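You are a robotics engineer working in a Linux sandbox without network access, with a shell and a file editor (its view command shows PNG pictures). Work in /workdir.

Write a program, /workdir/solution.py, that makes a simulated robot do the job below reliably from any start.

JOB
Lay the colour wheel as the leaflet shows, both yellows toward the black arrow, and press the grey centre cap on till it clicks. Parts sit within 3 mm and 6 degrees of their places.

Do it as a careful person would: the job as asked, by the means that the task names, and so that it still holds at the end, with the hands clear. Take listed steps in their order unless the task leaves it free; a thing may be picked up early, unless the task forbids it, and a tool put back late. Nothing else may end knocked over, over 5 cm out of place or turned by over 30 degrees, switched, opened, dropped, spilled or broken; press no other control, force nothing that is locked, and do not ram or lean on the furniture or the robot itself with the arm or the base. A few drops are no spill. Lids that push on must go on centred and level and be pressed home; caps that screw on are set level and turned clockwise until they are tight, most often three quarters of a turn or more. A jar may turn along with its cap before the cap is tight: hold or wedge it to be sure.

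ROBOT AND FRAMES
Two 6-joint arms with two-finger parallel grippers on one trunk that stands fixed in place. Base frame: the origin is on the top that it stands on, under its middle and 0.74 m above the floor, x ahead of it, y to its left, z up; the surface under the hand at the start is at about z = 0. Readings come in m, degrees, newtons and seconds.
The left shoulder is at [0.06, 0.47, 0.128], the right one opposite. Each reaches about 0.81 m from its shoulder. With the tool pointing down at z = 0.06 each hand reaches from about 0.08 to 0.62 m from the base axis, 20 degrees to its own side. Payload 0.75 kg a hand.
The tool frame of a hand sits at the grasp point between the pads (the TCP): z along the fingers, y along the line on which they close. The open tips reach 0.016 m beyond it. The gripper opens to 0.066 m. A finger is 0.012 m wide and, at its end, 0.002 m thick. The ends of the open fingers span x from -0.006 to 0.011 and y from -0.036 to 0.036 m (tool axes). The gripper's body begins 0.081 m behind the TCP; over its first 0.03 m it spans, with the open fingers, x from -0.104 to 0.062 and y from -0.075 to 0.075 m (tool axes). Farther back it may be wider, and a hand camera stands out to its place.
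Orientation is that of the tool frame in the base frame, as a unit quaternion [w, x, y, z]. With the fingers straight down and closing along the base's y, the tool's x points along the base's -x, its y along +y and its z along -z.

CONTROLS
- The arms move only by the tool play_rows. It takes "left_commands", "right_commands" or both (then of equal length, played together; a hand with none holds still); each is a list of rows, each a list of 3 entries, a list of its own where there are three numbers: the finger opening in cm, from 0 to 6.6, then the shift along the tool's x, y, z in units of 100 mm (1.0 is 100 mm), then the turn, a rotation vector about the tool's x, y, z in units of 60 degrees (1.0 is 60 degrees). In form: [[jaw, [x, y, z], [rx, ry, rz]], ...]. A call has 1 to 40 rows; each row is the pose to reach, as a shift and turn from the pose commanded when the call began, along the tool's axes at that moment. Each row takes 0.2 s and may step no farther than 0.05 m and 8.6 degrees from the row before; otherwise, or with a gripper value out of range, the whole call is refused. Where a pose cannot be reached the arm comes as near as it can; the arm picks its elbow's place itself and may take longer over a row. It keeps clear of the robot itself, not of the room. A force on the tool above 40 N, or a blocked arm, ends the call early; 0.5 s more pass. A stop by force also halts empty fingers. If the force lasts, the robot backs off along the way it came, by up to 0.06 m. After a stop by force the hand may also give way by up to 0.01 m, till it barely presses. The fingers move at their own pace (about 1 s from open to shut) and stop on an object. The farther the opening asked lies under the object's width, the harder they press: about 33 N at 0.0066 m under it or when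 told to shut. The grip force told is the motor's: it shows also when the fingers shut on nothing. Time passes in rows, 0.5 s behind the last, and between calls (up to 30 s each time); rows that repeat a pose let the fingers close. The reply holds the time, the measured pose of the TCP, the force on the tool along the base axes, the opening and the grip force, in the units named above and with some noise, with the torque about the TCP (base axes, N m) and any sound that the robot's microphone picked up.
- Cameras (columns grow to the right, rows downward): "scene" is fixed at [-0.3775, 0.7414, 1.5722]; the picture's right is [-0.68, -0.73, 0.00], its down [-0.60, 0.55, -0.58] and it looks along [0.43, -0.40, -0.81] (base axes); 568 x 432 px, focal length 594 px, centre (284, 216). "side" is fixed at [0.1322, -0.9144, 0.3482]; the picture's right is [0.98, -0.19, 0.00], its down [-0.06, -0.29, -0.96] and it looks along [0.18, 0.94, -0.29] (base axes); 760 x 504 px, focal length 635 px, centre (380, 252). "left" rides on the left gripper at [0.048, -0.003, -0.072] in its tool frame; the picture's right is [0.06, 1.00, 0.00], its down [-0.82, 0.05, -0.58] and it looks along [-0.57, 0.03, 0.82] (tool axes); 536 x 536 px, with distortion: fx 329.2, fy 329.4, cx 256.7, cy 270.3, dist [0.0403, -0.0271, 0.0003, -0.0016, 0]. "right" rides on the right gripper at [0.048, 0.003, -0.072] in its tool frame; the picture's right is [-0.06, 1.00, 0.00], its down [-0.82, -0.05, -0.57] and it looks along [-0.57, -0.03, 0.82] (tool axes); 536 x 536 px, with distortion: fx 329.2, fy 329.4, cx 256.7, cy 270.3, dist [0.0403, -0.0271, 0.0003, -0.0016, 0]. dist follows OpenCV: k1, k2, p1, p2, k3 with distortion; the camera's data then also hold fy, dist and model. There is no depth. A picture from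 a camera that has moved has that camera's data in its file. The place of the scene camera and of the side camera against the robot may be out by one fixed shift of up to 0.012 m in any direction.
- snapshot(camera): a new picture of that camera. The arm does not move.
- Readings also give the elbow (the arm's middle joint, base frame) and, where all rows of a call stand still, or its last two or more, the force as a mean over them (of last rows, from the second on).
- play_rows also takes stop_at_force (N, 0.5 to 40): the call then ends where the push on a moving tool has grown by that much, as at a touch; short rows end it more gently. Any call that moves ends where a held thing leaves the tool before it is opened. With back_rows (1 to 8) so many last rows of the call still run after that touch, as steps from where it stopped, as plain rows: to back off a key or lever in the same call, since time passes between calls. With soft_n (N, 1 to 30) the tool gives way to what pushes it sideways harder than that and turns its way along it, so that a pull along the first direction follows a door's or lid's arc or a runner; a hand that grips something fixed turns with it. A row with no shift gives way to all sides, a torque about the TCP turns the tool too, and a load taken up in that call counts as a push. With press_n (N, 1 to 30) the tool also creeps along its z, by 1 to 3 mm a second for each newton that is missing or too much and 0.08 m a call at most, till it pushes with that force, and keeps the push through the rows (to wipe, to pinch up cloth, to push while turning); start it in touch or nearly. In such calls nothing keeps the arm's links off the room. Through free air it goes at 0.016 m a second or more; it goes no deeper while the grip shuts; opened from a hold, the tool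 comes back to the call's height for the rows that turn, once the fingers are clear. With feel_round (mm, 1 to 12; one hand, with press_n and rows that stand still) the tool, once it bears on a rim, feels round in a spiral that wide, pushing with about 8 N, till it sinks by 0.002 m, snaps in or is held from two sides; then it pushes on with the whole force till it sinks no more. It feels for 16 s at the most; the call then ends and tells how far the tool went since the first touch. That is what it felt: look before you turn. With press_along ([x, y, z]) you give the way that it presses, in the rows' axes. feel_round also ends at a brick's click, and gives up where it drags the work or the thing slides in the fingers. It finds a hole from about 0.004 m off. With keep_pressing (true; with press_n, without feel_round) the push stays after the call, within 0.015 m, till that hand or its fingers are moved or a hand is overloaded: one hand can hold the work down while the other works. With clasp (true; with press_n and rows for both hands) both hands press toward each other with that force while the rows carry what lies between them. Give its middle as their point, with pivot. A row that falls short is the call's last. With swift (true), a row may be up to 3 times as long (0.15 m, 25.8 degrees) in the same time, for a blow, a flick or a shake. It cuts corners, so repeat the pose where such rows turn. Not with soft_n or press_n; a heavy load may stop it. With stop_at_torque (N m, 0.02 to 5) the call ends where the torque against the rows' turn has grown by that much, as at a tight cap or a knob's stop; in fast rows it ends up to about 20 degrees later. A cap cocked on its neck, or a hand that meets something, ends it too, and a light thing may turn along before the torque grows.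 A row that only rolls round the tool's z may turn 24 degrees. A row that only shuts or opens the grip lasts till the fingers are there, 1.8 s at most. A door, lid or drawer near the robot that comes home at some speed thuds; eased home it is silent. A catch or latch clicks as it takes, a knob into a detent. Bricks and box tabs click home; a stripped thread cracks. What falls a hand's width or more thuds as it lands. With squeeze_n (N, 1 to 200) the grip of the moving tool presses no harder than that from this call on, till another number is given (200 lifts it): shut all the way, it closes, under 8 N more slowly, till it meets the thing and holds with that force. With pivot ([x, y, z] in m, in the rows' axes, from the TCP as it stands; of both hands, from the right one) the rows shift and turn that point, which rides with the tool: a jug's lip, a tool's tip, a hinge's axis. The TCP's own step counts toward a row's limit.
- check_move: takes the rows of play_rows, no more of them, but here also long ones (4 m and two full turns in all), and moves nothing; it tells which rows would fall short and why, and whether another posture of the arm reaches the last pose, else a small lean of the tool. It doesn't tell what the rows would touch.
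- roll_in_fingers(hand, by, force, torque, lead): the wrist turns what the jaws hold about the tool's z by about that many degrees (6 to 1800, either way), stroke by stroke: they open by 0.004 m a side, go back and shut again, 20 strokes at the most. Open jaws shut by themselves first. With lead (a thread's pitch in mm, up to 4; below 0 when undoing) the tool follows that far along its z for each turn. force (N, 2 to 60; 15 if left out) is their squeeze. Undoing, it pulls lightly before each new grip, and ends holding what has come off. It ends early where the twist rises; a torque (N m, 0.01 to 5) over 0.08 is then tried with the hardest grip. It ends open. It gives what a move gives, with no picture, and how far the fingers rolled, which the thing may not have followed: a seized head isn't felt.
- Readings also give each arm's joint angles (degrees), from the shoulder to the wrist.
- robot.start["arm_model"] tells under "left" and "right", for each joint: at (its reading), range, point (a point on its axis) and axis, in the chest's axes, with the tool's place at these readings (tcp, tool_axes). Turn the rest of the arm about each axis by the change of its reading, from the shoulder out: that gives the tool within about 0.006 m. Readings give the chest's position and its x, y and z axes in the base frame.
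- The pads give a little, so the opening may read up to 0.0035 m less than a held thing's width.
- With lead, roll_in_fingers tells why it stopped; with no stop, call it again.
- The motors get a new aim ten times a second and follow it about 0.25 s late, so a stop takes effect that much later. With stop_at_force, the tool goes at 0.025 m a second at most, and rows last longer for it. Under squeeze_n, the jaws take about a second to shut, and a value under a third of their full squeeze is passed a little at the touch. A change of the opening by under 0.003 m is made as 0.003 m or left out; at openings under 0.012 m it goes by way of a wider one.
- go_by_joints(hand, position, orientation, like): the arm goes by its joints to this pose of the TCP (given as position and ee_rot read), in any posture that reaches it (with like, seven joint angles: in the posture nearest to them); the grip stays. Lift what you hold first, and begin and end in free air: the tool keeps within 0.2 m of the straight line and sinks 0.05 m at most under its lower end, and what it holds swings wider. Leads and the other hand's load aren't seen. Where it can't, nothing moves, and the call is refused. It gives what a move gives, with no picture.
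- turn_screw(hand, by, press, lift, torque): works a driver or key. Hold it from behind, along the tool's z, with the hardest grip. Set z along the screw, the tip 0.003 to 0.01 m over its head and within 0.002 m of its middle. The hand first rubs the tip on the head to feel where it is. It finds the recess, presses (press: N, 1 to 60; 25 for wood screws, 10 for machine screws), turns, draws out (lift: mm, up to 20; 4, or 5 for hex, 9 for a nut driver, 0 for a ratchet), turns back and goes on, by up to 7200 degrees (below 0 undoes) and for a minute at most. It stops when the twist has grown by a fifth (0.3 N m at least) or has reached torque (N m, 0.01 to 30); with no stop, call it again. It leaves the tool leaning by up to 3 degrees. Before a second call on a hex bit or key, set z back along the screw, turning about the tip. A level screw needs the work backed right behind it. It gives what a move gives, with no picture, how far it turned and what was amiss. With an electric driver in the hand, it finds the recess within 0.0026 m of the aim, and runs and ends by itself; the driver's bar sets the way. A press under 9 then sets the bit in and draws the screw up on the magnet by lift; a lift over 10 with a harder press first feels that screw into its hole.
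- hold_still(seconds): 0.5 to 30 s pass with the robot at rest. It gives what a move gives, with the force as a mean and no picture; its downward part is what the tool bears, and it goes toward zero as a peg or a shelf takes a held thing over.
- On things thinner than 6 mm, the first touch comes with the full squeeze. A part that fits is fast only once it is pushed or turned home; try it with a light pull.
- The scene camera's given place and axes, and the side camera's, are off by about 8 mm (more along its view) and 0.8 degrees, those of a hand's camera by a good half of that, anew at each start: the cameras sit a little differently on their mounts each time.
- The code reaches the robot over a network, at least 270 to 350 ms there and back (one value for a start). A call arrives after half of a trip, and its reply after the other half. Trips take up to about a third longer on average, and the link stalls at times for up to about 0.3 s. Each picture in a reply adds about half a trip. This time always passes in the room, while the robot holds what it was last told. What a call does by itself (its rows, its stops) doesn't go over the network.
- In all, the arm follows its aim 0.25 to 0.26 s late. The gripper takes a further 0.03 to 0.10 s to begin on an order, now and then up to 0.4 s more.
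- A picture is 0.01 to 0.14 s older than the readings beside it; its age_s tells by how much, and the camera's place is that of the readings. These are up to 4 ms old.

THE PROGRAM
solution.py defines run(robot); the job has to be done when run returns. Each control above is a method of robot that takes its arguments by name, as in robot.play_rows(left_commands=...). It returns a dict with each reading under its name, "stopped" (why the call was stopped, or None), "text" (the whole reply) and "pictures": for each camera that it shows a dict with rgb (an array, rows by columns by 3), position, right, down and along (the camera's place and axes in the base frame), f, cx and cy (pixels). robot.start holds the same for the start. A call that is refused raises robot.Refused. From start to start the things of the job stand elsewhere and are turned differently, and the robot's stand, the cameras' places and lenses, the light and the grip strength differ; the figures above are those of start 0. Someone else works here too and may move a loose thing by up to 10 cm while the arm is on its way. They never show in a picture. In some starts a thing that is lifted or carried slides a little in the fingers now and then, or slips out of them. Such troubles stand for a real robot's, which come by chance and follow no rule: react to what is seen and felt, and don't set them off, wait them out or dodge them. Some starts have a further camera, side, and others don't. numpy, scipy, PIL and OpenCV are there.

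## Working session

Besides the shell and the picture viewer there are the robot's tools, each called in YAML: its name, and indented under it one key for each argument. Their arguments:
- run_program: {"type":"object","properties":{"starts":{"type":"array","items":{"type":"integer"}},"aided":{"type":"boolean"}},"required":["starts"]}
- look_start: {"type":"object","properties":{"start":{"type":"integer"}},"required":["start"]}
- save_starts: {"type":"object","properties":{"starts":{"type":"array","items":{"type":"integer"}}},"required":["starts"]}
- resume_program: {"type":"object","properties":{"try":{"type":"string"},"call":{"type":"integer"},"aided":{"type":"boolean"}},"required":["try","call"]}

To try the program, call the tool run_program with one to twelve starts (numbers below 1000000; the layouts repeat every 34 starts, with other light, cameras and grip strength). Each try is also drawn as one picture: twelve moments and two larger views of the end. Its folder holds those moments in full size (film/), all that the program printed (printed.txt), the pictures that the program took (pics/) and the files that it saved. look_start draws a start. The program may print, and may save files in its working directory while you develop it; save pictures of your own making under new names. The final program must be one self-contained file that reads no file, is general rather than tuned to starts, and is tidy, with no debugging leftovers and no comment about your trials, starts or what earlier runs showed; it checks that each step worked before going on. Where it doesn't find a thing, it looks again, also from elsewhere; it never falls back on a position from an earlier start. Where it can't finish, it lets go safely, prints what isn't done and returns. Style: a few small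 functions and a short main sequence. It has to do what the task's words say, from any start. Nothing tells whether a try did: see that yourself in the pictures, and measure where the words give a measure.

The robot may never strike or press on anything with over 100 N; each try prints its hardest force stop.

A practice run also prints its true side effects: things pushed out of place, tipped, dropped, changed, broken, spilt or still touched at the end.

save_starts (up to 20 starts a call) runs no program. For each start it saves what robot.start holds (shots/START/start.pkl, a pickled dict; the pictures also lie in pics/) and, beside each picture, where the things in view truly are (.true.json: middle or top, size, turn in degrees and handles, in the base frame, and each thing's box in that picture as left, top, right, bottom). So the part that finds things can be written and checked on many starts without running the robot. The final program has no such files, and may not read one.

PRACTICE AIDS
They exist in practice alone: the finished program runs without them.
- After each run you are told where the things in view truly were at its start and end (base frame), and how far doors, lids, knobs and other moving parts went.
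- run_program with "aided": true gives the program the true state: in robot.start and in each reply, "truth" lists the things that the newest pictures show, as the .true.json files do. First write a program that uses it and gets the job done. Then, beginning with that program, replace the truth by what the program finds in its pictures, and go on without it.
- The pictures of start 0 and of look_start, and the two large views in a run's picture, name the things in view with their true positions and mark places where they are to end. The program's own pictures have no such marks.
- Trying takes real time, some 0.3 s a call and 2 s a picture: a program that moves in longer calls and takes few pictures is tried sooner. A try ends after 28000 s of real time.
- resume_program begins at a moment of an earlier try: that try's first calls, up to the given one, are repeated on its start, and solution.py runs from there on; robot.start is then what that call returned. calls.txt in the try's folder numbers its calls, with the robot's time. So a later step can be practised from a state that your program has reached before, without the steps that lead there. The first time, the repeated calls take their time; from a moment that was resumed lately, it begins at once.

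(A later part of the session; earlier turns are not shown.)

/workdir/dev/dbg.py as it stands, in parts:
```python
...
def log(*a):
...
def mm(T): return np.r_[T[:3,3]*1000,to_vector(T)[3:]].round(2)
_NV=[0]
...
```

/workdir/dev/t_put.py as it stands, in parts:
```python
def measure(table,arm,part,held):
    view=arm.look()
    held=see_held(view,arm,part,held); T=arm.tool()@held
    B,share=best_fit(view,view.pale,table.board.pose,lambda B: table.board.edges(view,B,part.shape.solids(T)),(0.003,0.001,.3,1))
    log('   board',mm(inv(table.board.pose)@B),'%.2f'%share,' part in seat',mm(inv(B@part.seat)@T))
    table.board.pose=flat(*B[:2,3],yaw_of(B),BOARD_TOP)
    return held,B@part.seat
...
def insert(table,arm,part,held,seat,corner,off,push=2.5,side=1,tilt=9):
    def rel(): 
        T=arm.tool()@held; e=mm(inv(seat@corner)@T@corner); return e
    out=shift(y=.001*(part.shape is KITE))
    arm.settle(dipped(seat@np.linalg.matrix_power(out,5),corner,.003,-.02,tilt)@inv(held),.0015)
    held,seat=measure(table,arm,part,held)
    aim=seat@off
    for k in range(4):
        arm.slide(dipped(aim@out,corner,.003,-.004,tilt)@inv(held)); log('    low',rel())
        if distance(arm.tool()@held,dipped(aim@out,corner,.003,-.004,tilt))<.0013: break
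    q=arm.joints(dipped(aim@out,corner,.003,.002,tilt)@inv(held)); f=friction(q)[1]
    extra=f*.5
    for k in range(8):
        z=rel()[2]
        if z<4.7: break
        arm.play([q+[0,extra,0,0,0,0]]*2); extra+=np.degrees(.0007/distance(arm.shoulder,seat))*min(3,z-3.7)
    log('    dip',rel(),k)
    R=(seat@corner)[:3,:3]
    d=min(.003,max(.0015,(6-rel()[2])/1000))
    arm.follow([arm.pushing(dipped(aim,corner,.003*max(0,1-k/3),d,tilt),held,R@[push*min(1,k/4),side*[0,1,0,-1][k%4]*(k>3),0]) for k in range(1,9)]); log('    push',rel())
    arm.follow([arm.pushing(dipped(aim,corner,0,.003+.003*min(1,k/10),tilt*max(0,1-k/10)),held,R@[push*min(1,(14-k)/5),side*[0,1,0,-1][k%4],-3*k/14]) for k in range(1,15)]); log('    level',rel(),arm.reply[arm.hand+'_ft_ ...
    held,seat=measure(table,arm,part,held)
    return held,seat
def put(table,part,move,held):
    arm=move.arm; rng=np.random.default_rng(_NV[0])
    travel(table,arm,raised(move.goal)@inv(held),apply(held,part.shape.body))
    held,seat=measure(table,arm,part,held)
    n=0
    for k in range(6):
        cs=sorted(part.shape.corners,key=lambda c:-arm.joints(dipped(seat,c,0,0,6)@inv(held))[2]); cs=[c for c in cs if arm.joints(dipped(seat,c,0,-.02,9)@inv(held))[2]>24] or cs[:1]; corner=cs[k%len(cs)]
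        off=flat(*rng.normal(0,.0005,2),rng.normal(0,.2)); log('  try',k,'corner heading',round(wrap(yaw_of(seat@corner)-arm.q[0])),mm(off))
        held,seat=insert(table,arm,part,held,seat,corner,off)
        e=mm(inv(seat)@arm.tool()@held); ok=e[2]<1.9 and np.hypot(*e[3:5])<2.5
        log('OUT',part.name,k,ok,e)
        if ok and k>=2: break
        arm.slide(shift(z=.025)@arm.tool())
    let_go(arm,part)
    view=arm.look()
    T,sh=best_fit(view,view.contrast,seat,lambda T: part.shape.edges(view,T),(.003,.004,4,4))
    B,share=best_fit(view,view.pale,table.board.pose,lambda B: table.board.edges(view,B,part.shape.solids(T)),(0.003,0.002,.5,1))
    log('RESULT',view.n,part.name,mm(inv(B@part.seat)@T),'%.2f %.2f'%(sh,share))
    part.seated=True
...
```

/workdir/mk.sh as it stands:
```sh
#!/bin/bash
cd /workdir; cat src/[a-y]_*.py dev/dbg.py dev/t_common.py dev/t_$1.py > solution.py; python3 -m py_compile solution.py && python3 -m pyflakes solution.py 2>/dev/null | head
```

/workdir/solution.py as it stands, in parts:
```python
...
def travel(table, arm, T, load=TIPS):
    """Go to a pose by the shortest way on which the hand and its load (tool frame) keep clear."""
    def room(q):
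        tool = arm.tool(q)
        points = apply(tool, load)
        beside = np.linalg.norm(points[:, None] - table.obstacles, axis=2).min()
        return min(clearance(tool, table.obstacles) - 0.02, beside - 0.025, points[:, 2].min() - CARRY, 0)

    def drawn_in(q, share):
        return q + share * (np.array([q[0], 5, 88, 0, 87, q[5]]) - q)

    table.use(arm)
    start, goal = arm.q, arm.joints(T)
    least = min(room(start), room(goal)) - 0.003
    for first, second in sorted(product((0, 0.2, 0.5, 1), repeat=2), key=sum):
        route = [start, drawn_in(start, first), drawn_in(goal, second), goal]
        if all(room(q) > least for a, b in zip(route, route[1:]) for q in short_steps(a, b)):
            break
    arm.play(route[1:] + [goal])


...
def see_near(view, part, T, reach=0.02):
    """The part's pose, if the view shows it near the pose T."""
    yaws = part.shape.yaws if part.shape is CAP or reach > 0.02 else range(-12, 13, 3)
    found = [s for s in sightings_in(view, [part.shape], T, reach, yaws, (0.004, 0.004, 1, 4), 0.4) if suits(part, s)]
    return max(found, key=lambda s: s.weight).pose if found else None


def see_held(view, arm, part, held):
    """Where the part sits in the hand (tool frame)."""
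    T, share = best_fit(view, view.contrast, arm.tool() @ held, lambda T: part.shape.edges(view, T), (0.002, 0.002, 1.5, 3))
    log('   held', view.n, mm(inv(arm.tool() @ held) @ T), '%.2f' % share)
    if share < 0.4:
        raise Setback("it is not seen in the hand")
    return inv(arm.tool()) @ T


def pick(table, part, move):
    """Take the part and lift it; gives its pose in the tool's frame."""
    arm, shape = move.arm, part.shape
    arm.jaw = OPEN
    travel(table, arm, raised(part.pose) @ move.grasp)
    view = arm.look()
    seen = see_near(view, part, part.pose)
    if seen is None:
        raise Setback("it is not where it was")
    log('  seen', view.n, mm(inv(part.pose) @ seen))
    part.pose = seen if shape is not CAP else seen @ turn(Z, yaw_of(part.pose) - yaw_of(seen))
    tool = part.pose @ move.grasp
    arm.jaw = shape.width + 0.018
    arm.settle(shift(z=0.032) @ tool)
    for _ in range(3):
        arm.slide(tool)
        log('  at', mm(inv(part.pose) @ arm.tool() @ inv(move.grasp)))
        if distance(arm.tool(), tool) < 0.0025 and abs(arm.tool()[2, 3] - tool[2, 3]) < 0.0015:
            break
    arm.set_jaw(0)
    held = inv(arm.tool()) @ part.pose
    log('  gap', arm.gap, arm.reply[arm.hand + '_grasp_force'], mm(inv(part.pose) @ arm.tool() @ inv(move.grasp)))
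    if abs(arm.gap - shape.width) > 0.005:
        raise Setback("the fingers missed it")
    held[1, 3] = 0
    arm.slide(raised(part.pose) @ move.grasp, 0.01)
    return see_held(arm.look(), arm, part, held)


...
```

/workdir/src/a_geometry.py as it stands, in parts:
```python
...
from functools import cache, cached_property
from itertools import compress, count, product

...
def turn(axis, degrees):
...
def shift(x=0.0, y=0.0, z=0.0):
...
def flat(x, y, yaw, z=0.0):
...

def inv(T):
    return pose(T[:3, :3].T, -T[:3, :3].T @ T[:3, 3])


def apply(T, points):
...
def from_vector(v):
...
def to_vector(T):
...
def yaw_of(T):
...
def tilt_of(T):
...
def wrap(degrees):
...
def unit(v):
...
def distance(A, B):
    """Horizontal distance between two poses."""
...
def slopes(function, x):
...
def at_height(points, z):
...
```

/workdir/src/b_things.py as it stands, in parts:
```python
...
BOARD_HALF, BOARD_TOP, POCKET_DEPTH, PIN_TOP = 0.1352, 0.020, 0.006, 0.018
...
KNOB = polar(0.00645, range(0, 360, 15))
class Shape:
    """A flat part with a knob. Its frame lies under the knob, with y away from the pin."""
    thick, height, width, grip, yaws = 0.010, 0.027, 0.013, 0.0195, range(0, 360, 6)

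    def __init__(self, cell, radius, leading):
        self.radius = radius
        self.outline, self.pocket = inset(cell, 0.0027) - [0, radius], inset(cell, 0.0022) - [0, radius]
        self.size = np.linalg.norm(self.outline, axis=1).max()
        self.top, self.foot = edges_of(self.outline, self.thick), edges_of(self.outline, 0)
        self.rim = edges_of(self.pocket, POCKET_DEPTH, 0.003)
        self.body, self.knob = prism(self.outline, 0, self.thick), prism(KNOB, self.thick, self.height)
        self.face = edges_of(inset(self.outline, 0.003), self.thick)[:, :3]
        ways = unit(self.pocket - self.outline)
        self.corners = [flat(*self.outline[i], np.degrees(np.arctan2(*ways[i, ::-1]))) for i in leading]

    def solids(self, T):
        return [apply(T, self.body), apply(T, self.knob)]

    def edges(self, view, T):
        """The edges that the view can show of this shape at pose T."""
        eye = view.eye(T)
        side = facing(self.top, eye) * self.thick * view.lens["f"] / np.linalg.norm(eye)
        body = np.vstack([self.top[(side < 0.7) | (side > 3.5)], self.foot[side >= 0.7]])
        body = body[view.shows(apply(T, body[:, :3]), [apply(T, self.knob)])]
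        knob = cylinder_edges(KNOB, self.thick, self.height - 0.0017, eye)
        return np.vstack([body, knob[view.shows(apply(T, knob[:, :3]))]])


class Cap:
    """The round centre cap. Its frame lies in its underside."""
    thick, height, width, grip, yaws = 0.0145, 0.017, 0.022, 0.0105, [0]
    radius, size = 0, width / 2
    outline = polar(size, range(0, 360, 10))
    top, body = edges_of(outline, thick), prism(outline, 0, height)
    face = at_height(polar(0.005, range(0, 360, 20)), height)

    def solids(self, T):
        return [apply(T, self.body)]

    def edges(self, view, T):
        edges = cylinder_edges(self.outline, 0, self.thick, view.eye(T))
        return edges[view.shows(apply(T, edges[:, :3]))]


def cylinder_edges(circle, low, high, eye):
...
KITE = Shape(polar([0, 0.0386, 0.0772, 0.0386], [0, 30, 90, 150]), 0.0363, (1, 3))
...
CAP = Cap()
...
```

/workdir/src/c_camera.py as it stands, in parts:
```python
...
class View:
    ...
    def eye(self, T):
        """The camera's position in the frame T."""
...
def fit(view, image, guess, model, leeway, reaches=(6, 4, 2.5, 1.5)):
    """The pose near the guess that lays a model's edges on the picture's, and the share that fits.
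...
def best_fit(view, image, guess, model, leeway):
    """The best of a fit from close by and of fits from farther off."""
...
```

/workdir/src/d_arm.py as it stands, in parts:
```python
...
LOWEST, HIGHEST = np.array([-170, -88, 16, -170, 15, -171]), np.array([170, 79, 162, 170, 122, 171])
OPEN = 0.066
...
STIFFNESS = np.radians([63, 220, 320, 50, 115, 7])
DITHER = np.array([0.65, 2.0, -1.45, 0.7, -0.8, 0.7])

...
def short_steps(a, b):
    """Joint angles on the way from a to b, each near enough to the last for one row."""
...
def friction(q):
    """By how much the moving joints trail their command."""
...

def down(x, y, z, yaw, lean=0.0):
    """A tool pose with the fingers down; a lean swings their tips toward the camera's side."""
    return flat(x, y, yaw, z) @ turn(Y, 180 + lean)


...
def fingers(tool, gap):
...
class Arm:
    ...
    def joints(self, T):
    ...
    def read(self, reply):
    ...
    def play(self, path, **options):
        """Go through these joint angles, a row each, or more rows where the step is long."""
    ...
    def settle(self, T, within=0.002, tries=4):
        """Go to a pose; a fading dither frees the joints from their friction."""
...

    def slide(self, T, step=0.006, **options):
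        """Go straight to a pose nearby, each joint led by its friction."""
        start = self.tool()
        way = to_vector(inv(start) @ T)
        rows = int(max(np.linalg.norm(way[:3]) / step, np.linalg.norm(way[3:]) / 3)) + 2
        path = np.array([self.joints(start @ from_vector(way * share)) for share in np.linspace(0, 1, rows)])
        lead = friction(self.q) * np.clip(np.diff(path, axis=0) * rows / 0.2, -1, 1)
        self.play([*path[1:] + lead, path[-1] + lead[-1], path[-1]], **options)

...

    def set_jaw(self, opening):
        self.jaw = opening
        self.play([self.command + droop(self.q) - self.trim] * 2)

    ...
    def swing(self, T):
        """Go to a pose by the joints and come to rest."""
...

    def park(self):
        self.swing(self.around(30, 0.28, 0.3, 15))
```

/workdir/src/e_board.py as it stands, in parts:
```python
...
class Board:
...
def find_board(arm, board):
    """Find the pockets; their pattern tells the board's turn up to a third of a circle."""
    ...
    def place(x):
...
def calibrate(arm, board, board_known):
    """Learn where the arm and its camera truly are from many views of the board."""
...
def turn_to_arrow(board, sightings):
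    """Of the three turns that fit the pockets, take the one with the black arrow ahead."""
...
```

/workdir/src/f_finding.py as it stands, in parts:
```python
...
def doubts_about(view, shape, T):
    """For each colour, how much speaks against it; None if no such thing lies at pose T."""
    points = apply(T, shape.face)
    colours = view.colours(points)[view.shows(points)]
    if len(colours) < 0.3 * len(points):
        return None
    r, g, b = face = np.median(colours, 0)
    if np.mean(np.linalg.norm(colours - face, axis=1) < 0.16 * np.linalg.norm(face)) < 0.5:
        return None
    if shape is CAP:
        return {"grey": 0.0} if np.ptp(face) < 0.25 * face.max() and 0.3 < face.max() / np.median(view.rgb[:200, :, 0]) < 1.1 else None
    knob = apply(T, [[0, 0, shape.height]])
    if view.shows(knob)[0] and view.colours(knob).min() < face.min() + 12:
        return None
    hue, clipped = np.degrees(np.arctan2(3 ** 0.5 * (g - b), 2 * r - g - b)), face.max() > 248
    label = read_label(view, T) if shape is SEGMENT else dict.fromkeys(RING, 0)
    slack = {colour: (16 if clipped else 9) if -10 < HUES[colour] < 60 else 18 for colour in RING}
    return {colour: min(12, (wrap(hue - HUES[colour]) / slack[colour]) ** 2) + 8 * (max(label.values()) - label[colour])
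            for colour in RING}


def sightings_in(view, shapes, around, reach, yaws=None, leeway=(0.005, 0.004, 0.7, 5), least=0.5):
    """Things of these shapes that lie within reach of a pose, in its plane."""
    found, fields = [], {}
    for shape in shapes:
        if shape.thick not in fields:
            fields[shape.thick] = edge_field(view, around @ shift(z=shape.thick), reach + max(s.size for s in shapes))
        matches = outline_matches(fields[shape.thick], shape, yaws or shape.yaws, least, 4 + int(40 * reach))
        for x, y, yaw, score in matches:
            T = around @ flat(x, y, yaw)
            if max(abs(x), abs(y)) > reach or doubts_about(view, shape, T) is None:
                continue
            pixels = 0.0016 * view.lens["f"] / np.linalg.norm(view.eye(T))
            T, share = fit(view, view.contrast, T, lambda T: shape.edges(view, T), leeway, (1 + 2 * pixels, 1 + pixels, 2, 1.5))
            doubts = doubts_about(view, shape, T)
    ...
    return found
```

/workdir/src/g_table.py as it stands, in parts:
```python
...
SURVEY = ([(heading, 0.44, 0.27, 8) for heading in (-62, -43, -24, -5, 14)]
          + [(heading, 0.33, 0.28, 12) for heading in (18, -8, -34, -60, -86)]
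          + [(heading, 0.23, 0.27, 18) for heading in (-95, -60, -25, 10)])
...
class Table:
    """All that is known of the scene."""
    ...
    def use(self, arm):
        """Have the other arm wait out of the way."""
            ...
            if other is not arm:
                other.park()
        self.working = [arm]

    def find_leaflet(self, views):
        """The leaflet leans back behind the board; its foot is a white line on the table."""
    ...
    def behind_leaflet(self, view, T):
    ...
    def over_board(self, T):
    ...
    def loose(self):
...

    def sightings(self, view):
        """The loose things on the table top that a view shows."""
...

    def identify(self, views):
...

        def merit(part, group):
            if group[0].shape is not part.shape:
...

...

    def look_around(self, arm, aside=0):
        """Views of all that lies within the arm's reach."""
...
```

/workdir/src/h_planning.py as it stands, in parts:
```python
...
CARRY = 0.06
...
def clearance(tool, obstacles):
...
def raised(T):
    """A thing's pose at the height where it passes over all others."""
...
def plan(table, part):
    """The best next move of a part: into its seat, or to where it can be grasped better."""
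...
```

```bash
cd /workdir && python3 - <<'EOF'
p='src/d_arm.py'; s=open(p).read()
a=s.index('    def slide('); b=s.index('    def set_jaw(')
s=s[:a]+'''    def slide(self, T, step=0.006):
        """Go straight to a pose nearby, each joint led by its friction."""
        start = self.tool()
        way = to_vector(inv(start) @ T)
        rows = int(max(np.linalg.norm(way[:3]) / step, np.linalg.norm(way[3:]) / 3)) + 2
        path = np.array([self.joints(start @ from_vector(way * share)) for share in np.linspace(0, 1, rows)])
        lead = friction(self.q) * np.clip(np.diff(path, axis=0) * rows / 0.2, -1, 1)
        self.play([*path[1:] + lead, path[-1] + lead[-1], path[-1]])

    def pushing(self, T, held, force):
        """The joint command that has a held thing, at pose T, push with a force (N)."""
        q = self.joints(T @ inv(held))
        levers = np.degrees(slopes(lambda q: (self.tool(q) @ held)[:3, 3], q))
        return q + force @ levers / STIFFNESS

    def wriggle(self, path, sinking):
        """Go along a path in touch with something; the base and the wrist quiver against the friction."""
        lead = friction(self.q) * np.clip(np.diff([self.q, *path], axis=0) / 0.03, -1, 1)
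        lead[:, 1] = sinking * friction(self.q)[1]
        self.play([*path + lead + [QUIVER[k % 4] for k in range(len(path))], path[-1]])

'''+s[b:]
s=s.replace('''DITHER = np''','''QUIVER = np.array([[0.35, 0, 0, 0, 0, 0.3], [0, 0, 0, 0, 0.55, 0], [-0.35, 0, 0, 0, 0, -0.3], [0, 0, 0, 0, -0.55, 0]])
DITHER = np''')
open(p,'w').write(s)

p='src/g_table.py'; s=open(p).read()
a=s.index('    def sightings('); b=s.index('        def merit(')
s=s[:a]+'''    def on_table(self, view):
        """The loose things that a view shows on the table top."""
        ahead = view.place[:3, 3] - view.place[:3, 2] * view.place[2, 3] / view.place[2, 2]
        shapes = list(dict.fromkeys(part.shape for part in self.loose()))
        return [s for s in sightings_in(view, shapes, shift(*ahead[:2]), 0.25)
                if not self.over_board(s.pose) and not self.behind_leaflet(view, s.pose)]

    def on_board(self, view, shape):
        """The loose things of this shape that a view shows on the board."""
        taken = [self.board.pose @ part.seat for part in self.parts if part.seated]
        found = sightings_in(view, [shape], self.board.pose, BOARD_HALF + 0.02, leeway=(0.005, 0.008, 8, 5), least=0.4)
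        return [s for s in found if all(np.linalg.norm((s.pose - T)[:3, 3]) > 0.012 for T in taken) and has_knob(view, s)]

    def identify(self, sightings):
        """Merge the sightings and give each loose part the thing that suits it best."""
        groups, parts = [], self.loose()
        for s in sorted(sightings, key=lambda s: -s.weight):
            group = next((g for g in groups if distance(g[0].pose, s.pose) < 0.022), None)
            if group is None:
                groups.append([s])
            elif group[0].shape is s.shape:
                group.append(s)

'''+s[b:]
a=s.index('    def look_around(')
s=s[:a]+'''    def look_around(self, arm, aside=0, near=None):
        """Views of all that lies within the arm's reach, or of what lies near a pose."""
        self.use(arm)
        places, views = [arm.around(*place) @ turn(Z, aside) for place in SURVEY], []
        if near is not None:
            places = sorted(places, key=lambda T: distance(T @ shift(-0.04), near))[:5]
        arm.swing(shift(z=max(0, 0.15 - arm.tool()[2, 3])) @ arm.tool())
        for T in filter(arm.reaches, places):
            arm.swing(T)
            views.append(arm.look())
        return views


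'''
open(p,'w').write(s)
p='src/f_finding.py'; s=open(p).read()
s=s.replace('''        return {"grey": 0.0} if np.ptp(face) < 0.25 * face.max() and 0.3 < face.max() / np.median(view.rgb[:200, :, 0]) < 1.1 else None
''','''        grey = np.ptp(face) < 0.25 * face.max() and 0.3 < face.max() / np.median(view.rgb[:200, :, 0]) < 1.1
        return {"grey": 0.0} if grey else None
''')
s=s.replace('''def sightings_in(''','''def has_knob(view, sighting):
    """An empty pocket has a part's outline, but no knob."""
    def knob(T):
        return cylinder_edges(KNOB, Shape.thick, Shape.height - 0.0017, view.eye(T))

    return sighting.shape is CAP or fit(view, view.contrast, sighting.pose, knob, (0.001, 0.001, 1, 1), (3, 1.5))[1] > 0.6


def sightings_in(''')
open(p,'w').write(s)
EOF
cat > src/i_handling.py <<'EOF'
# ---------------------------------------------------------------- picking and carrying

TIPS = np.array([[x, y, 0.016] for x in (-0.006, 0.011) for y in (-0.036, 0.036)])


class Setback(Exception):
    """A step did not work out."""


def travel(table, arm, T, load=TIPS):
    """Go to a pose by the shortest way on which the hand and its load (tool frame) keep clear."""
    def room(q):
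        tool = arm.tool(q)
        points = apply(tool, load)
        beside = np.linalg.norm(points[:, None] - table.obstacles, axis=2).min()
        return min(clearance(tool, table.obstacles) - 0.02, beside - 0.025, points[:, 2].min() - CARRY, 0)

    def drawn_in(q, share):
        return q + share * (np.array([q[0], 5, 88, 0, 87, q[5]]) - q)

    table.use(arm)
    start, goal = arm.q, arm.joints(T)
    least = min(room(start), room(goal)) - 0.003
    for first, second in sorted(product((0, 0.2, 0.5, 1), repeat=2), key=sum):
        route = [start, drawn_in(start, first), drawn_in(goal, second), goal]
        if all(room(q) > least for a, b in zip(route, route[1:]) for q in short_steps(a, b)):
            break
    arm.play(route[1:] + [goal])


def see_near(view, part, T):
    """The part's pose, if the view shows it near the pose T."""
    lying = tilt_of(T) < 3 and T[2, 3] < 0.009
    around, leeway = (level(T, 0), (0.004, 0.004, 0.5, 4)) if lying else (T, (0.004, 0.006, 5, 4))
    found = sightings_in(view, [part.shape], around, 0.02, [0] if part.shape is CAP else range(-12, 13, 3), leeway, 0.4)
    found = [s for s in found if s.doubts[part.colour] < min(6, min(s.doubts.values()) + 2.5)]
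    return max(found, key=lambda s: s.weight).pose if found else None


class Grip:
    """A part in a hand, and how it sits there (its pose in the tool's frame)."""

    def __init__(self, table, arm, part):
        self.table, self.arm, self.part, self.shape = table, arm, part, part.shape
        self.held = inv(arm.tool()) @ part.pose
        self.held[1, 3] = 0

    def pose(self):
        return self.arm.tool() @ self.held

    def firm(self):
        return self.arm.jaw == 0 and abs(self.arm.gap - self.shape.width + 0.001) < 0.004

    def look(self):
        view = self.arm.look()
        T, share = best_fit(view, view.contrast, self.pose(), lambda T: self.shape.edges(view, T), self.shape.slack)
        log('   held', view.n, mm(inv(self.pose()) @ T), '%.2f' % share)
        if share < 0.4 or not self.firm():
            raise Setback("it is not seen in the hand")
        self.held = inv(self.arm.tool()) @ T
        return view

    def see_seat(self):
        """Where the part has to go, from the same picture that shows how it is held."""
        seat = see_board(self.table, self.look(), self.shape.solids(self.pose())) @ self.part.seat
        log('   part in seat', mm(inv(seat) @ self.pose()))
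        return seat @ turn(Z, yaw_of(self.pose()) - yaw_of(seat)) if self.shape is CAP else seat

    def slide(self, T, step=0.006):
        self.arm.slide(T @ inv(self.held), step)

    def carry(self, T):
        travel(self.table, self.arm, raised(T) @ inv(self.held), apply(self.held, self.shape.body))

    def lay_down(self, T):
        self.carry(T)
        self.slide(shift(z=-0.002) @ T)
        self.part.pose = level(self.pose(), T[2, 3])
        let_go(self.arm, self.shape)


def see_board(table, view, solids):
    """The board's pose as this view shows it."""
    board = table.board
    T, share = best_fit(view, view.pale, board.pose, lambda T: board.edges(view, T, solids), (0.003, 0.001, 0.3, 1))
    log('   board', mm(inv(board.pose) @ T), '%.2f' % share)
    if share < 0.4:
        raise Setback("the board is not where it was")
    board.pose = level(T, BOARD_TOP)
    return T


def let_go(arm, shape):
    arm.set_jaw(shape.width + 0.012)
    arm.slide(shift(z=max(0.005, CARRY + 0.02 - arm.tool()[2, 3])) @ arm.tool(), 0.01)
    arm.set_jaw(OPEN)


def pick(table, part, move):
    """Look at the part from close by, go down and shut the fingers."""
    arm, shape = move.arm, part.shape
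    travel(table, arm, raised(part.pose) @ move.grasp)
    view = arm.look()
    seen = see_near(view, part, part.pose)
    if seen is None:
        raise Setback("it is not where it was")
    log('  seen', view.n, mm(inv(part.pose) @ seen), 'abs', mm(seen)[:3])
    part.pose = seen @ turn(Z, yaw_of(part.pose) - yaw_of(seen)) if shape is CAP else seen
    tool = part.pose @ move.grasp
    arm.jaw = shape.width + 0.018
    arm.settle(shift(z=0.032) @ tool)
    for _ in range(3):
        arm.slide(tool)
        if distance(arm.tool(), tool) < 0.0025 and abs(arm.tool()[2, 3] - tool[2, 3]) < 0.0015:
            break
    arm.set_jaw(0)
    log('  gap', arm.gap, arm.reply[arm.hand + '_grasp_force'], mm(inv(part.pose) @ arm.tool() @ inv(move.grasp)))
    return Grip(table, arm, part)


EOF
cat > src/j_seating.py <<'EOF'
# ---------------------------------------------------------------- seating the parts

TILT = 9


def dipped(seat, corner, back, depth, tilt):
    """A part's pose with one corner low: back from its place, at a depth under the pocket's rim."""
    return seat @ corner @ shift(-back, 0, POCKET_DEPTH - depth) @ turn(Y, tilt) @ inv(corner)


def stands_out(shape, T, seat):
    """How high the highest corner of a part at pose T lies over the pocket's floor."""
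    return apply(inv(seat) @ T, at_height(shape.outline, 0))[:, 2].max()


def ways_in(grip, seat):
    """The corners that may lead, each with its tilt; those that the arm draws toward itself come first."""
    def spare(way):
        tools = [dipped(seat, way[0], 0, depth, way[1]) @ inv(grip.held) for depth in (0, -0.02)]
        q = np.array([grip.arm.joints(tool) for tool in tools])
        return min(np.minimum(q - LOWEST, HIGHEST - q).min() - 3, 1000 * clearance(tools[0], grip.table.obstacles) - 5,
                   1000 * (apply(tools[0], BODY_CORNERS)[:, 2].min() - seat[2, 3] - Shape.height) - 3)

    toward = unit(grip.arm.shoulder[:3, 3] - seat[:3, 3])
    corners = sorted(grip.shape.corners, key=lambda corner: -(seat @ corner)[:3, 0] @ toward)
    ways = [next((way for way in product([corner], (TILT, 7, 5)) if spare(way) > 0), None) for corner in corners]
    return [way for way in ways if way][:2] or [(corners[0], 4)]


def sink(grip, T, low_enough):
    """Lower the part toward pose T by small steps of the shoulder, till it is low enough or rests."""
    arm = grip.arm
    q = arm.joints(T @ inv(grip.held))
    q[1] += 0.5 * friction(q)[1]
    for _ in range(8):
        above = grip.pose()[2, 3] - T[2, 3]
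        if above < low_enough:
            return
        arm.play([q, q])
        q[1] += np.degrees(0.7 * np.clip(above, 0.001, 0.003) / distance(arm.shoulder, T))


def insert(grip, seat, corner, tilt):
    """Dip one corner into the pocket, draw it into the pocket's corner and lay the part flat."""
    arm, off_pin = grip.arm, 0.001 * (grip.shape is KITE)
    arm.settle(dipped(seat @ shift(y=5 * off_pin), corner, 0.003, -0.02, tilt) @ inv(grip.held), 0.0015)
    seat = grip.see_seat()
    def rel(): return mm(inv(seat @ corner) @ grip.pose() @ corner)
    low, inside = (dipped(seat @ shift(y=off_pin), corner, 0.003, depth, tilt) for depth in (-0.004, 0.0025))
    for _ in range(4):
        grip.slide(low)
        if distance(grip.pose(), low) < 0.0013:
            break
    log('    low', rel())
    sink(grip, inside, 0.0008)
    log('    dip', rel(), 0)
    push = 2.5 * (seat @ corner)[:3, 0]
    arm.wriggle([arm.pushing(dipped(seat, corner, 0.003 * (1 - t), 0.003, tilt), grip.held, t * push)
                 for t in np.linspace(0.25, 2, 8).clip(0, 1)], 0.6)
    log('    push', rel())
    arm.wriggle([arm.pushing(dipped(seat, corner, 0, 0.003 + 0.003 * min(1, t), tilt * max(0, 1 - t)), grip.held,
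                             push * min(1, 3 - 2 * t) - 2.5 * t * Z) for t in np.linspace(0.1, 1.5, 15)], 0.6)
    log('    level', rel(), arm.reply[arm.hand + '_ft_force'])


def see_seated(table, view, part):
    """Whether the view shows the part flat in its seat; notes where it is seen."""
    shape, guess = part.shape, table.board.pose @ part.seat
    T, share = max((best_fit(view, view.contrast, T, lambda T: shape.edges(view, T), (0.002, 0.003, 3, 3))
                    for T in (guess, part.pose)), key=lambda found: found[1])
    seat = see_board(table, view, shape.solids(T)) @ part.seat
    part.pose = T
    log('RESULT', view.n, part.name, mm(inv(seat) @ T), '%.2f' % share, '%.1f' % (1000 * stands_out(shape, T, seat)))
    return share > 0.5 and distance(T, seat) < 0.003 and stands_out(shape, T, seat) < 0.004


def put_in(grip, seat):
    """Seat a part in its pocket, let go and check."""
    grip.carry(seat)
    seat = grip.see_seat()
    for k, (corner, tilt) in enumerate(islice(cycle(ways_in(grip, seat)), 5)):
        log('  try', k, 'corner heading', round(wrap(yaw_of(seat @ corner) - grip.arm.q[0])), tilt)
        insert(grip, seat, corner, tilt)
        seat = grip.see_seat()
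        log('OUT', grip.part.name, k, stands_out(grip.shape, grip.pose(), seat) < 0.0045, mm(inv(seat) @ grip.pose()))
        if stands_out(grip.shape, grip.pose(), seat) < 0.0045:
            grip.part.pose = grip.pose()
            let_go(grip.arm, grip.shape)
            grip.part.seated = see_seated(grip.table, grip.arm.look(), grip.part)
            return
        grip.slide(shift(z=0.025) @ grip.pose())
    raise Setback("it does not go into its pocket")


def cap_on(grip, seat):
    arm = grip.arm
    def rel(): return mm(inv(seat) @ grip.pose())
    def heard(): return [l for l in arm.reply['text'].split('\n') if not l.startswith(('left', 'right', 'chest', 'time'))]
    grip.carry(seat)
    seat = grip.see_seat()
    arm.settle(seat @ shift(z=0.036) @ inv(grip.held), 0.001)
    seat = grip.see_seat()
    for _ in range(6):
        grip.slide(seat @ shift(z=0.018))
        log('    low', rel())
        if distance(grip.pose(), seat) < 0.0007:
            break
    seat = grip.see_seat()
    sink(grip, seat @ shift(z=0.011), 0.001)
    log('    sunk', rel(), heard())
    seat = grip.see_seat()
    for force in (2, 4, 6, 9, 12, 16, 20, 25, 30):
        arm.wriggle([arm.pushing(seat @ shift(z=max(0, rel()[2] / 1000 - 0.003)), grip.held, -force * Z)] * 4, 0.6)
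        log('    press', force, rel(), arm.reply[arm.hand + '_ft_force'], heard())
        seat = grip.see_seat()
        if 'click' in arm.reply['text']:
            break
    arm.play([arm.q] * 2)
    grip.part.pose = grip.pose()
    let_go(arm, CAP)
    see_seated(grip.table, arm.look(), grip.part)
    grip.part.seated = True


EOF
cat > src/k_main.py <<'EOF'
# ---------------------------------------------------------------- the job

class GiveUp(Exception):
    """The job cannot be finished."""


def survey(table):
    """Find the board, calibrate both arms on it and find the leaflet and the parts."""
    board, sightings, views = table.board, [], []
    for arm in table.arms:
        table.use(arm)
        arm.swing(arm.around(-50, 0.35, 0.28, 10))
        found = (board.pose is not None or find_board(arm, board)) and calibrate(arm, board, bool(sightings))
        if not found:
            raise GiveUp("the board was not found")
        sightings += found
        views += table.look_around(arm)
    turn_to_arrow(board, sightings)
    table.find_leaflet(views)
    table.identify([s for view in views for s in table.on_table(view)])
    log('board',mm(board.pose),'leaflet',mm(table.leaflet),'missing',[p.name for p in table.parts if p.pose is None])


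def search(table, part):
    """Look for a part: near its last place, on the board, then everywhere and from other sides."""
    last, part.pose = part.pose, None
    arms = table.arms if last is None else sorted(table.arms, key=lambda arm: distance(arm.shoulder, last))
    for arm, aside, near in [(arms[0], 0, last)] + [(arm, aside, None) for aside in (20, -25) for arm in arms]:
        views = table.look_around(arm, aside, near)
        table.identify([s for view in views for s in table.on_table(view) + table.on_board(view, part.shape)])
        log('search', part.name, arm.hand, aside, [v.n for v in views], part.pose is not None and mm(part.pose))
        if part.pose is not None:
            return
    raise GiveUp(f"the {part.name} was not found")


def move_once(table, part):
    """Take the part to its seat, or to a better place to take it from. Tells whether that went well."""
    move, grip = plan(table, part), None
    if move is None:
        raise GiveUp(f"the {part.name} is out of reach")
    log(part.name, move.arm.hand, move.final, mm(move.grasp)[3:], move.arm.joints(move.goal @ move.grasp).round())
    try:
        grip = pick(table, part, move)
        if not grip.firm():
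            raise Setback("the fingers missed it")
        grip.slide(raised(part.pose), 0.01)
        grip.look()
        if not move.final:
            grip.lay_down(move.goal)
        elif part.shape is CAP:
            cap_on(grip, move.goal)
        else:
            put_in(grip, move.goal)
        return True
    except (Setback, Stopped) as trouble:
        print(f"The {part.name} needs another try: {trouble}")
        log('FAIL', part.name, repr(trouble), _NV[0], move.arm.reply['text'][-300:].replace('\n', '|'))
        if grip and grip.firm():
            grip.lay_down(part.pose)
        else:
            part.pose = grip.pose() if grip and move.arm.jaw == 0 else part.pose
            let_go(move.arm, part.shape)
        return False


def lay(table, part):
    known = part.pose is not None
    for _ in range(10):
        if not known:
            search(table, part)
        known = move_once(table, part)
        if part.seated:
            return
    raise GiveUp(f"the {part.name} could not be seated")


def run(robot):
    table = Table(robot)
    try:
        survey(table)
        for part in table.parts:
            lay(table, part)
    except GiveUp as reason:
        print(f"Stopped, as {reason}. Not done:", ", ".join(part.name for part in table.loose()))
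    table.use(None)
EOF
python3 - <<'EOF'
import re
p='/workdir/src/a_geometry.py'; s=open(p).read()
s=s.replace("import compress, count, product","import compress, count, cycle, islice, product")
s=s.replace('''def inv(T):''','''def level(T, z):
    return flat(*T[:2, 3], yaw_of(T), z)


def inv(T):''')
open(p,'w').write(s)
p='/workdir/src/b_things.py'; s=open(p).read()
s=s.replace('''range(0, 360, 6)

''','''range(0, 360, 6)
    slack = (0.002, 0.002, 1.5, 3)

''')
s=s.replace('''    radius, size = 0, width / 2
''','''    radius, size, slack = 0, width / 2, (0.002, 0.001, 0.3, 0.01)
''')
open(p,'w').write(s)
p='/workdir/src/h_planning.py'; s=open(p).read()
s=s.replace('''
Move = ''','''BODY_CORNERS = np.array(list(product([-0.104, 0.062], [-0.075, 0.075], [-0.081])))

Move = ''')
open(p,'w').write(s)
p='/workdir/src/g_table.py'; s=open(p).read()
s=s.replace('''                other.park()''','''                other.rise()
                other.park()''').replace("        arm.swing(shift(z=max(0, 0.15 - arm.tool()[2, 3])) @ arm.tool())\n","        arm.rise()\n")
open(p,'w').write(s)
p='/workdir/src/d_arm.py'; s=open(p).read()
s=s.replace('''    def park(self):''','''    def rise(self):
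        """From low over the table, draw the hand up and in."""
        if self.tool()[2, 3] < 0.15:
            self.play([drawn_in(self.q, 0.7)])

    def park(self):''')
s=s.replace('''def down(x, y, z, yaw''','''def drawn_in(q, share):
    """A posture so far on the way to one with the hand high, upright and near the shoulder."""
    return q + share * (np.array([q[0], 5, 88, 0, 87, q[5]]) - q)


def down(x, y, z, yaw''')
open(p,'w').write(s)
p='/workdir/src/i_handling.py'; s=open(p).read()
s=s.replace('''    def drawn_in(q, share):
        return q + share * (np.array([q[0], 5, 88, 0, 87, q[5]]) - q)

''','')
open(p,'w').write(s)
EOF
cat > dev/t_full.py <<'EOF'
EOF
cat > dev/t_cap.py <<'EOF'
def run(robot):
    table = Table(robot)
    survey(table)
    for part in table.parts[:3]+table.parts[-1:]:
        lay(table, part)
    table.use(None)
EOF
echo > dev/t_common.py; ./mk.sh cap
```

```text
(no output)
```

run_program:
  starts: [35,41]
  aided: true

```text
start 35: the program crashed; ended at 825 s after 391 calls; force stops 0; side effects: none; picture: runs/021_start35/film.png
truly, at the start (base frame, m): colour wheel board middle [0.385, 0.12, 0.019], turned -90.0 degrees; yellow kite middle [0.383, 0.32, 0.014], turned -93.0 degrees; red kite middle [0.447, 0.563, 0.014], turned -6.0 degrees; blue kite middle [0.231, 0.533, 0.014], turned -21.0 degrees; orange triangle middle [0.456, -0.079, 0.014], turned -170.0 degrees; violet triangle middle [0.163, 0.062, 0.014], turned 129.0 degrees; green triangle middle [0.271, -0.14, 0.014], turned 69.0 degrees; yellow segment middle [0.413, -0.246, 0.014], turned 11.0 degrees; amber segment middle [0.178, 0.208, 0.014], turned 127.0 degrees; orange segment middle [0.627, -0.235, 0.014], turned 175.0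 degrees; scarlet segment middle [0.438, 0.459, 0.014], turned -5.0 degrees; red segment middle [0.216, 0.433, 0.014], turned 151.0 degrees; magenta segment middle [0.281, -0.268, 0.014], turned 37.0 degrees; violet segment middle [0.235, 0.315, 0.014], turned 78.0 degrees; indigo segment middle [0.518, -0.188, 0.014], turned 73.0 degrees; blue segment middle [0.581, 0.419, 0.014], turned -44.0 degrees
truly, at the end (base frame, m): colour wheel board middle [0.413, 0.12, 0.019], turned -91.0 degrees; yellow kite middle [0.47, 0.158, 0.033], turned -8.0 degrees; red kite middle [0.393, 0.087, 0.03], turned 149.0 degrees; blue kite middle [0.394, 0.152, 0.03], turned 29.0 degrees; orange triangle middle [0.456, -0.079, 0.014], turned -170.0 degrees; violet triangle middle [0.163, 0.062, 0.014], turned 129.0 degrees; green triangle middle [0.271, -0.14, 0.014], turned 69.0 degrees; yellow segment middle [0.413, -0.246, 0.014], turned 11.0 degrees; amber segment middle [0.178, 0.208, 0.014], turned 127.0 degrees; orange segment middle [0.627, -0.235, 0.014], turned 175.0 degrees; scarlet segment middle [0.438, 0.459, 0.014], turned -5.0 degrees; red segment middle [0.216, 0.433, 0.014], turned 151.0 degrees; magenta segment middle [0.281, -0.268, 0.014], turned 37.0 degrees; violet segment middle [0.235, 0.315, 0.014], turned 78.0 degrees; indigo segment middle [0.518, -0.188, 0.014], turned 73.0 degrees; blue segment middle [0.581, 0.419, 0.014], turned -44.0 degrees
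The grey cap needs another try: it is not seen in the hand
The grey cap needs another try: it is not where it was
The grey cap needs another try: it is not where it was
The grey cap needs another try: it is not where it was
The grey cap needs another try: it is not where it was
The grey cap needs another try: it is not where it was
The grey cap needs another try: it is not where it was
The grey cap needs another try: it is not where it was
The grey cap needs another try: it is not where it was
The grey cap needs another try: it is not where it was
Traceback (most recent call last):
  File "solution.py", line 1340, in run
    lay(table, part)
    ~~~^^^^^^^^^^^^^
  File "solution.py", line 1308, in lay
    raise GiveUp(f"the {part.name} could not be seated")
<run_path>.GiveUp: the grey cap could not be seated

start 41: the program crashed; ended at 936 s after 423 calls; force stops 0; side effects: none; picture: runs/021_start41/film.png
truly, at the start (base frame, m): colour wheel board middle [0.43, -0.077, 0.019], turned -90.0 degrees; yellow kite middle [0.431, 0.419, 0.014], turned 114.0 degrees; red kite middle [0.496, 0.281, 0.014], turned 30.0 degrees; blue kite middle [0.445, 0.143, 0.014], turned -150.0 degrees; orange triangle middle [0.531, -0.327, 0.014], turned -113.0 degrees; violet triangle middle [0.14, -0.144, 0.014], turned -167.0 degrees; green triangle middle [0.367, -0.381, 0.014], turned 21.0 degrees; yellow segment middle [0.186, -0.222, 0.014], turned -136.0 degrees; amber segment middle [0.251, 0.353, 0.014], turned 5.0 degrees; orange segment middle [0.215, -0.426, 0.014], turned -81.0 degrees; scarlet segment middle [0.284, 0.167, 0.014], turned -10.0 degrees; red segment middle [0.195, 0.102, 0.014], turned 15.0 degrees; magenta segment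 middle [0.2, -0.025, 0.014], turned 143.0 degrees; violet segment middle [0.08, 0.101, 0.014], turned -92.0 degrees; indigo segment middle [0.442, -0.472, 0.014], turned 82.0 degrees; blue segment middle [0.35, 0.446, 0.014], turned -98.0 degrees
truly, at the end (base frame, m): colour wheel board middle [0.43, -0.077, 0.019], turned -90.0 degrees; yellow kite middle [0.468, -0.077, 0.03], turned -90.0 degrees; red kite middle [0.411, -0.109, 0.03], turned 150.0 degrees; blue kite middle [0.412, -0.044, 0.03], turned 30.0 degrees; orange triangle middle [0.531, -0.327, 0.014], turned -113.0 degrees; violet triangle middle [0.14, -0.144, 0.014], turned -167.0 degrees; green triangle middle [0.367, -0.381, 0.014], turned 21.0 degrees; yellow segment middle [0.186, -0.222, 0.014], turned -136.0 degrees; amber segment middle [0.251, 0.353, 0.014], turned 5.0 degrees; orange segment middle [0.215, -0.426, 0.014], turned -81.0 degrees; scarlet segment middle [0.284, 0.167, 0.014], turned -10.0 degrees; red segment middle [0.195, 0.102, 0.014], turned 15.0 degrees; magenta segment middle [0.2, -0.025, 0.014], turned 143.0 degrees; violet segment middle [0.08, 0.101, 0.014], turned -92.0 degrees; indigo segment middle [0.442, -0.472, 0.014], turned 82.0 degrees; blue segment middle [0.35, 0.446, 0.014], turned -98.0 degrees
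The grey cap needs another try: it is not where it was
The grey cap needs another try: it is not where it was
The grey cap needs another try: it is not where it was
The grey cap needs another try: it is not where it was
The grey cap needs another try: it is not where it was
The grey cap needs another try: it is not where it was
The grey cap needs another try: it is not where it was
The grey cap needs another try: it is not where it was
The grey cap needs another try: it is not where it was
Traceback (most recent call last):
  File "solution.py", line 1340, in run
    lay(table, part)
    ~~~^^^^^^^^^^^^^
  File "solution.py", line 1308, in lay
    raise GiveUp(f"the {part.name} could not be seated")
<run_path>.GiveUp: the grey cap could not be seated
```

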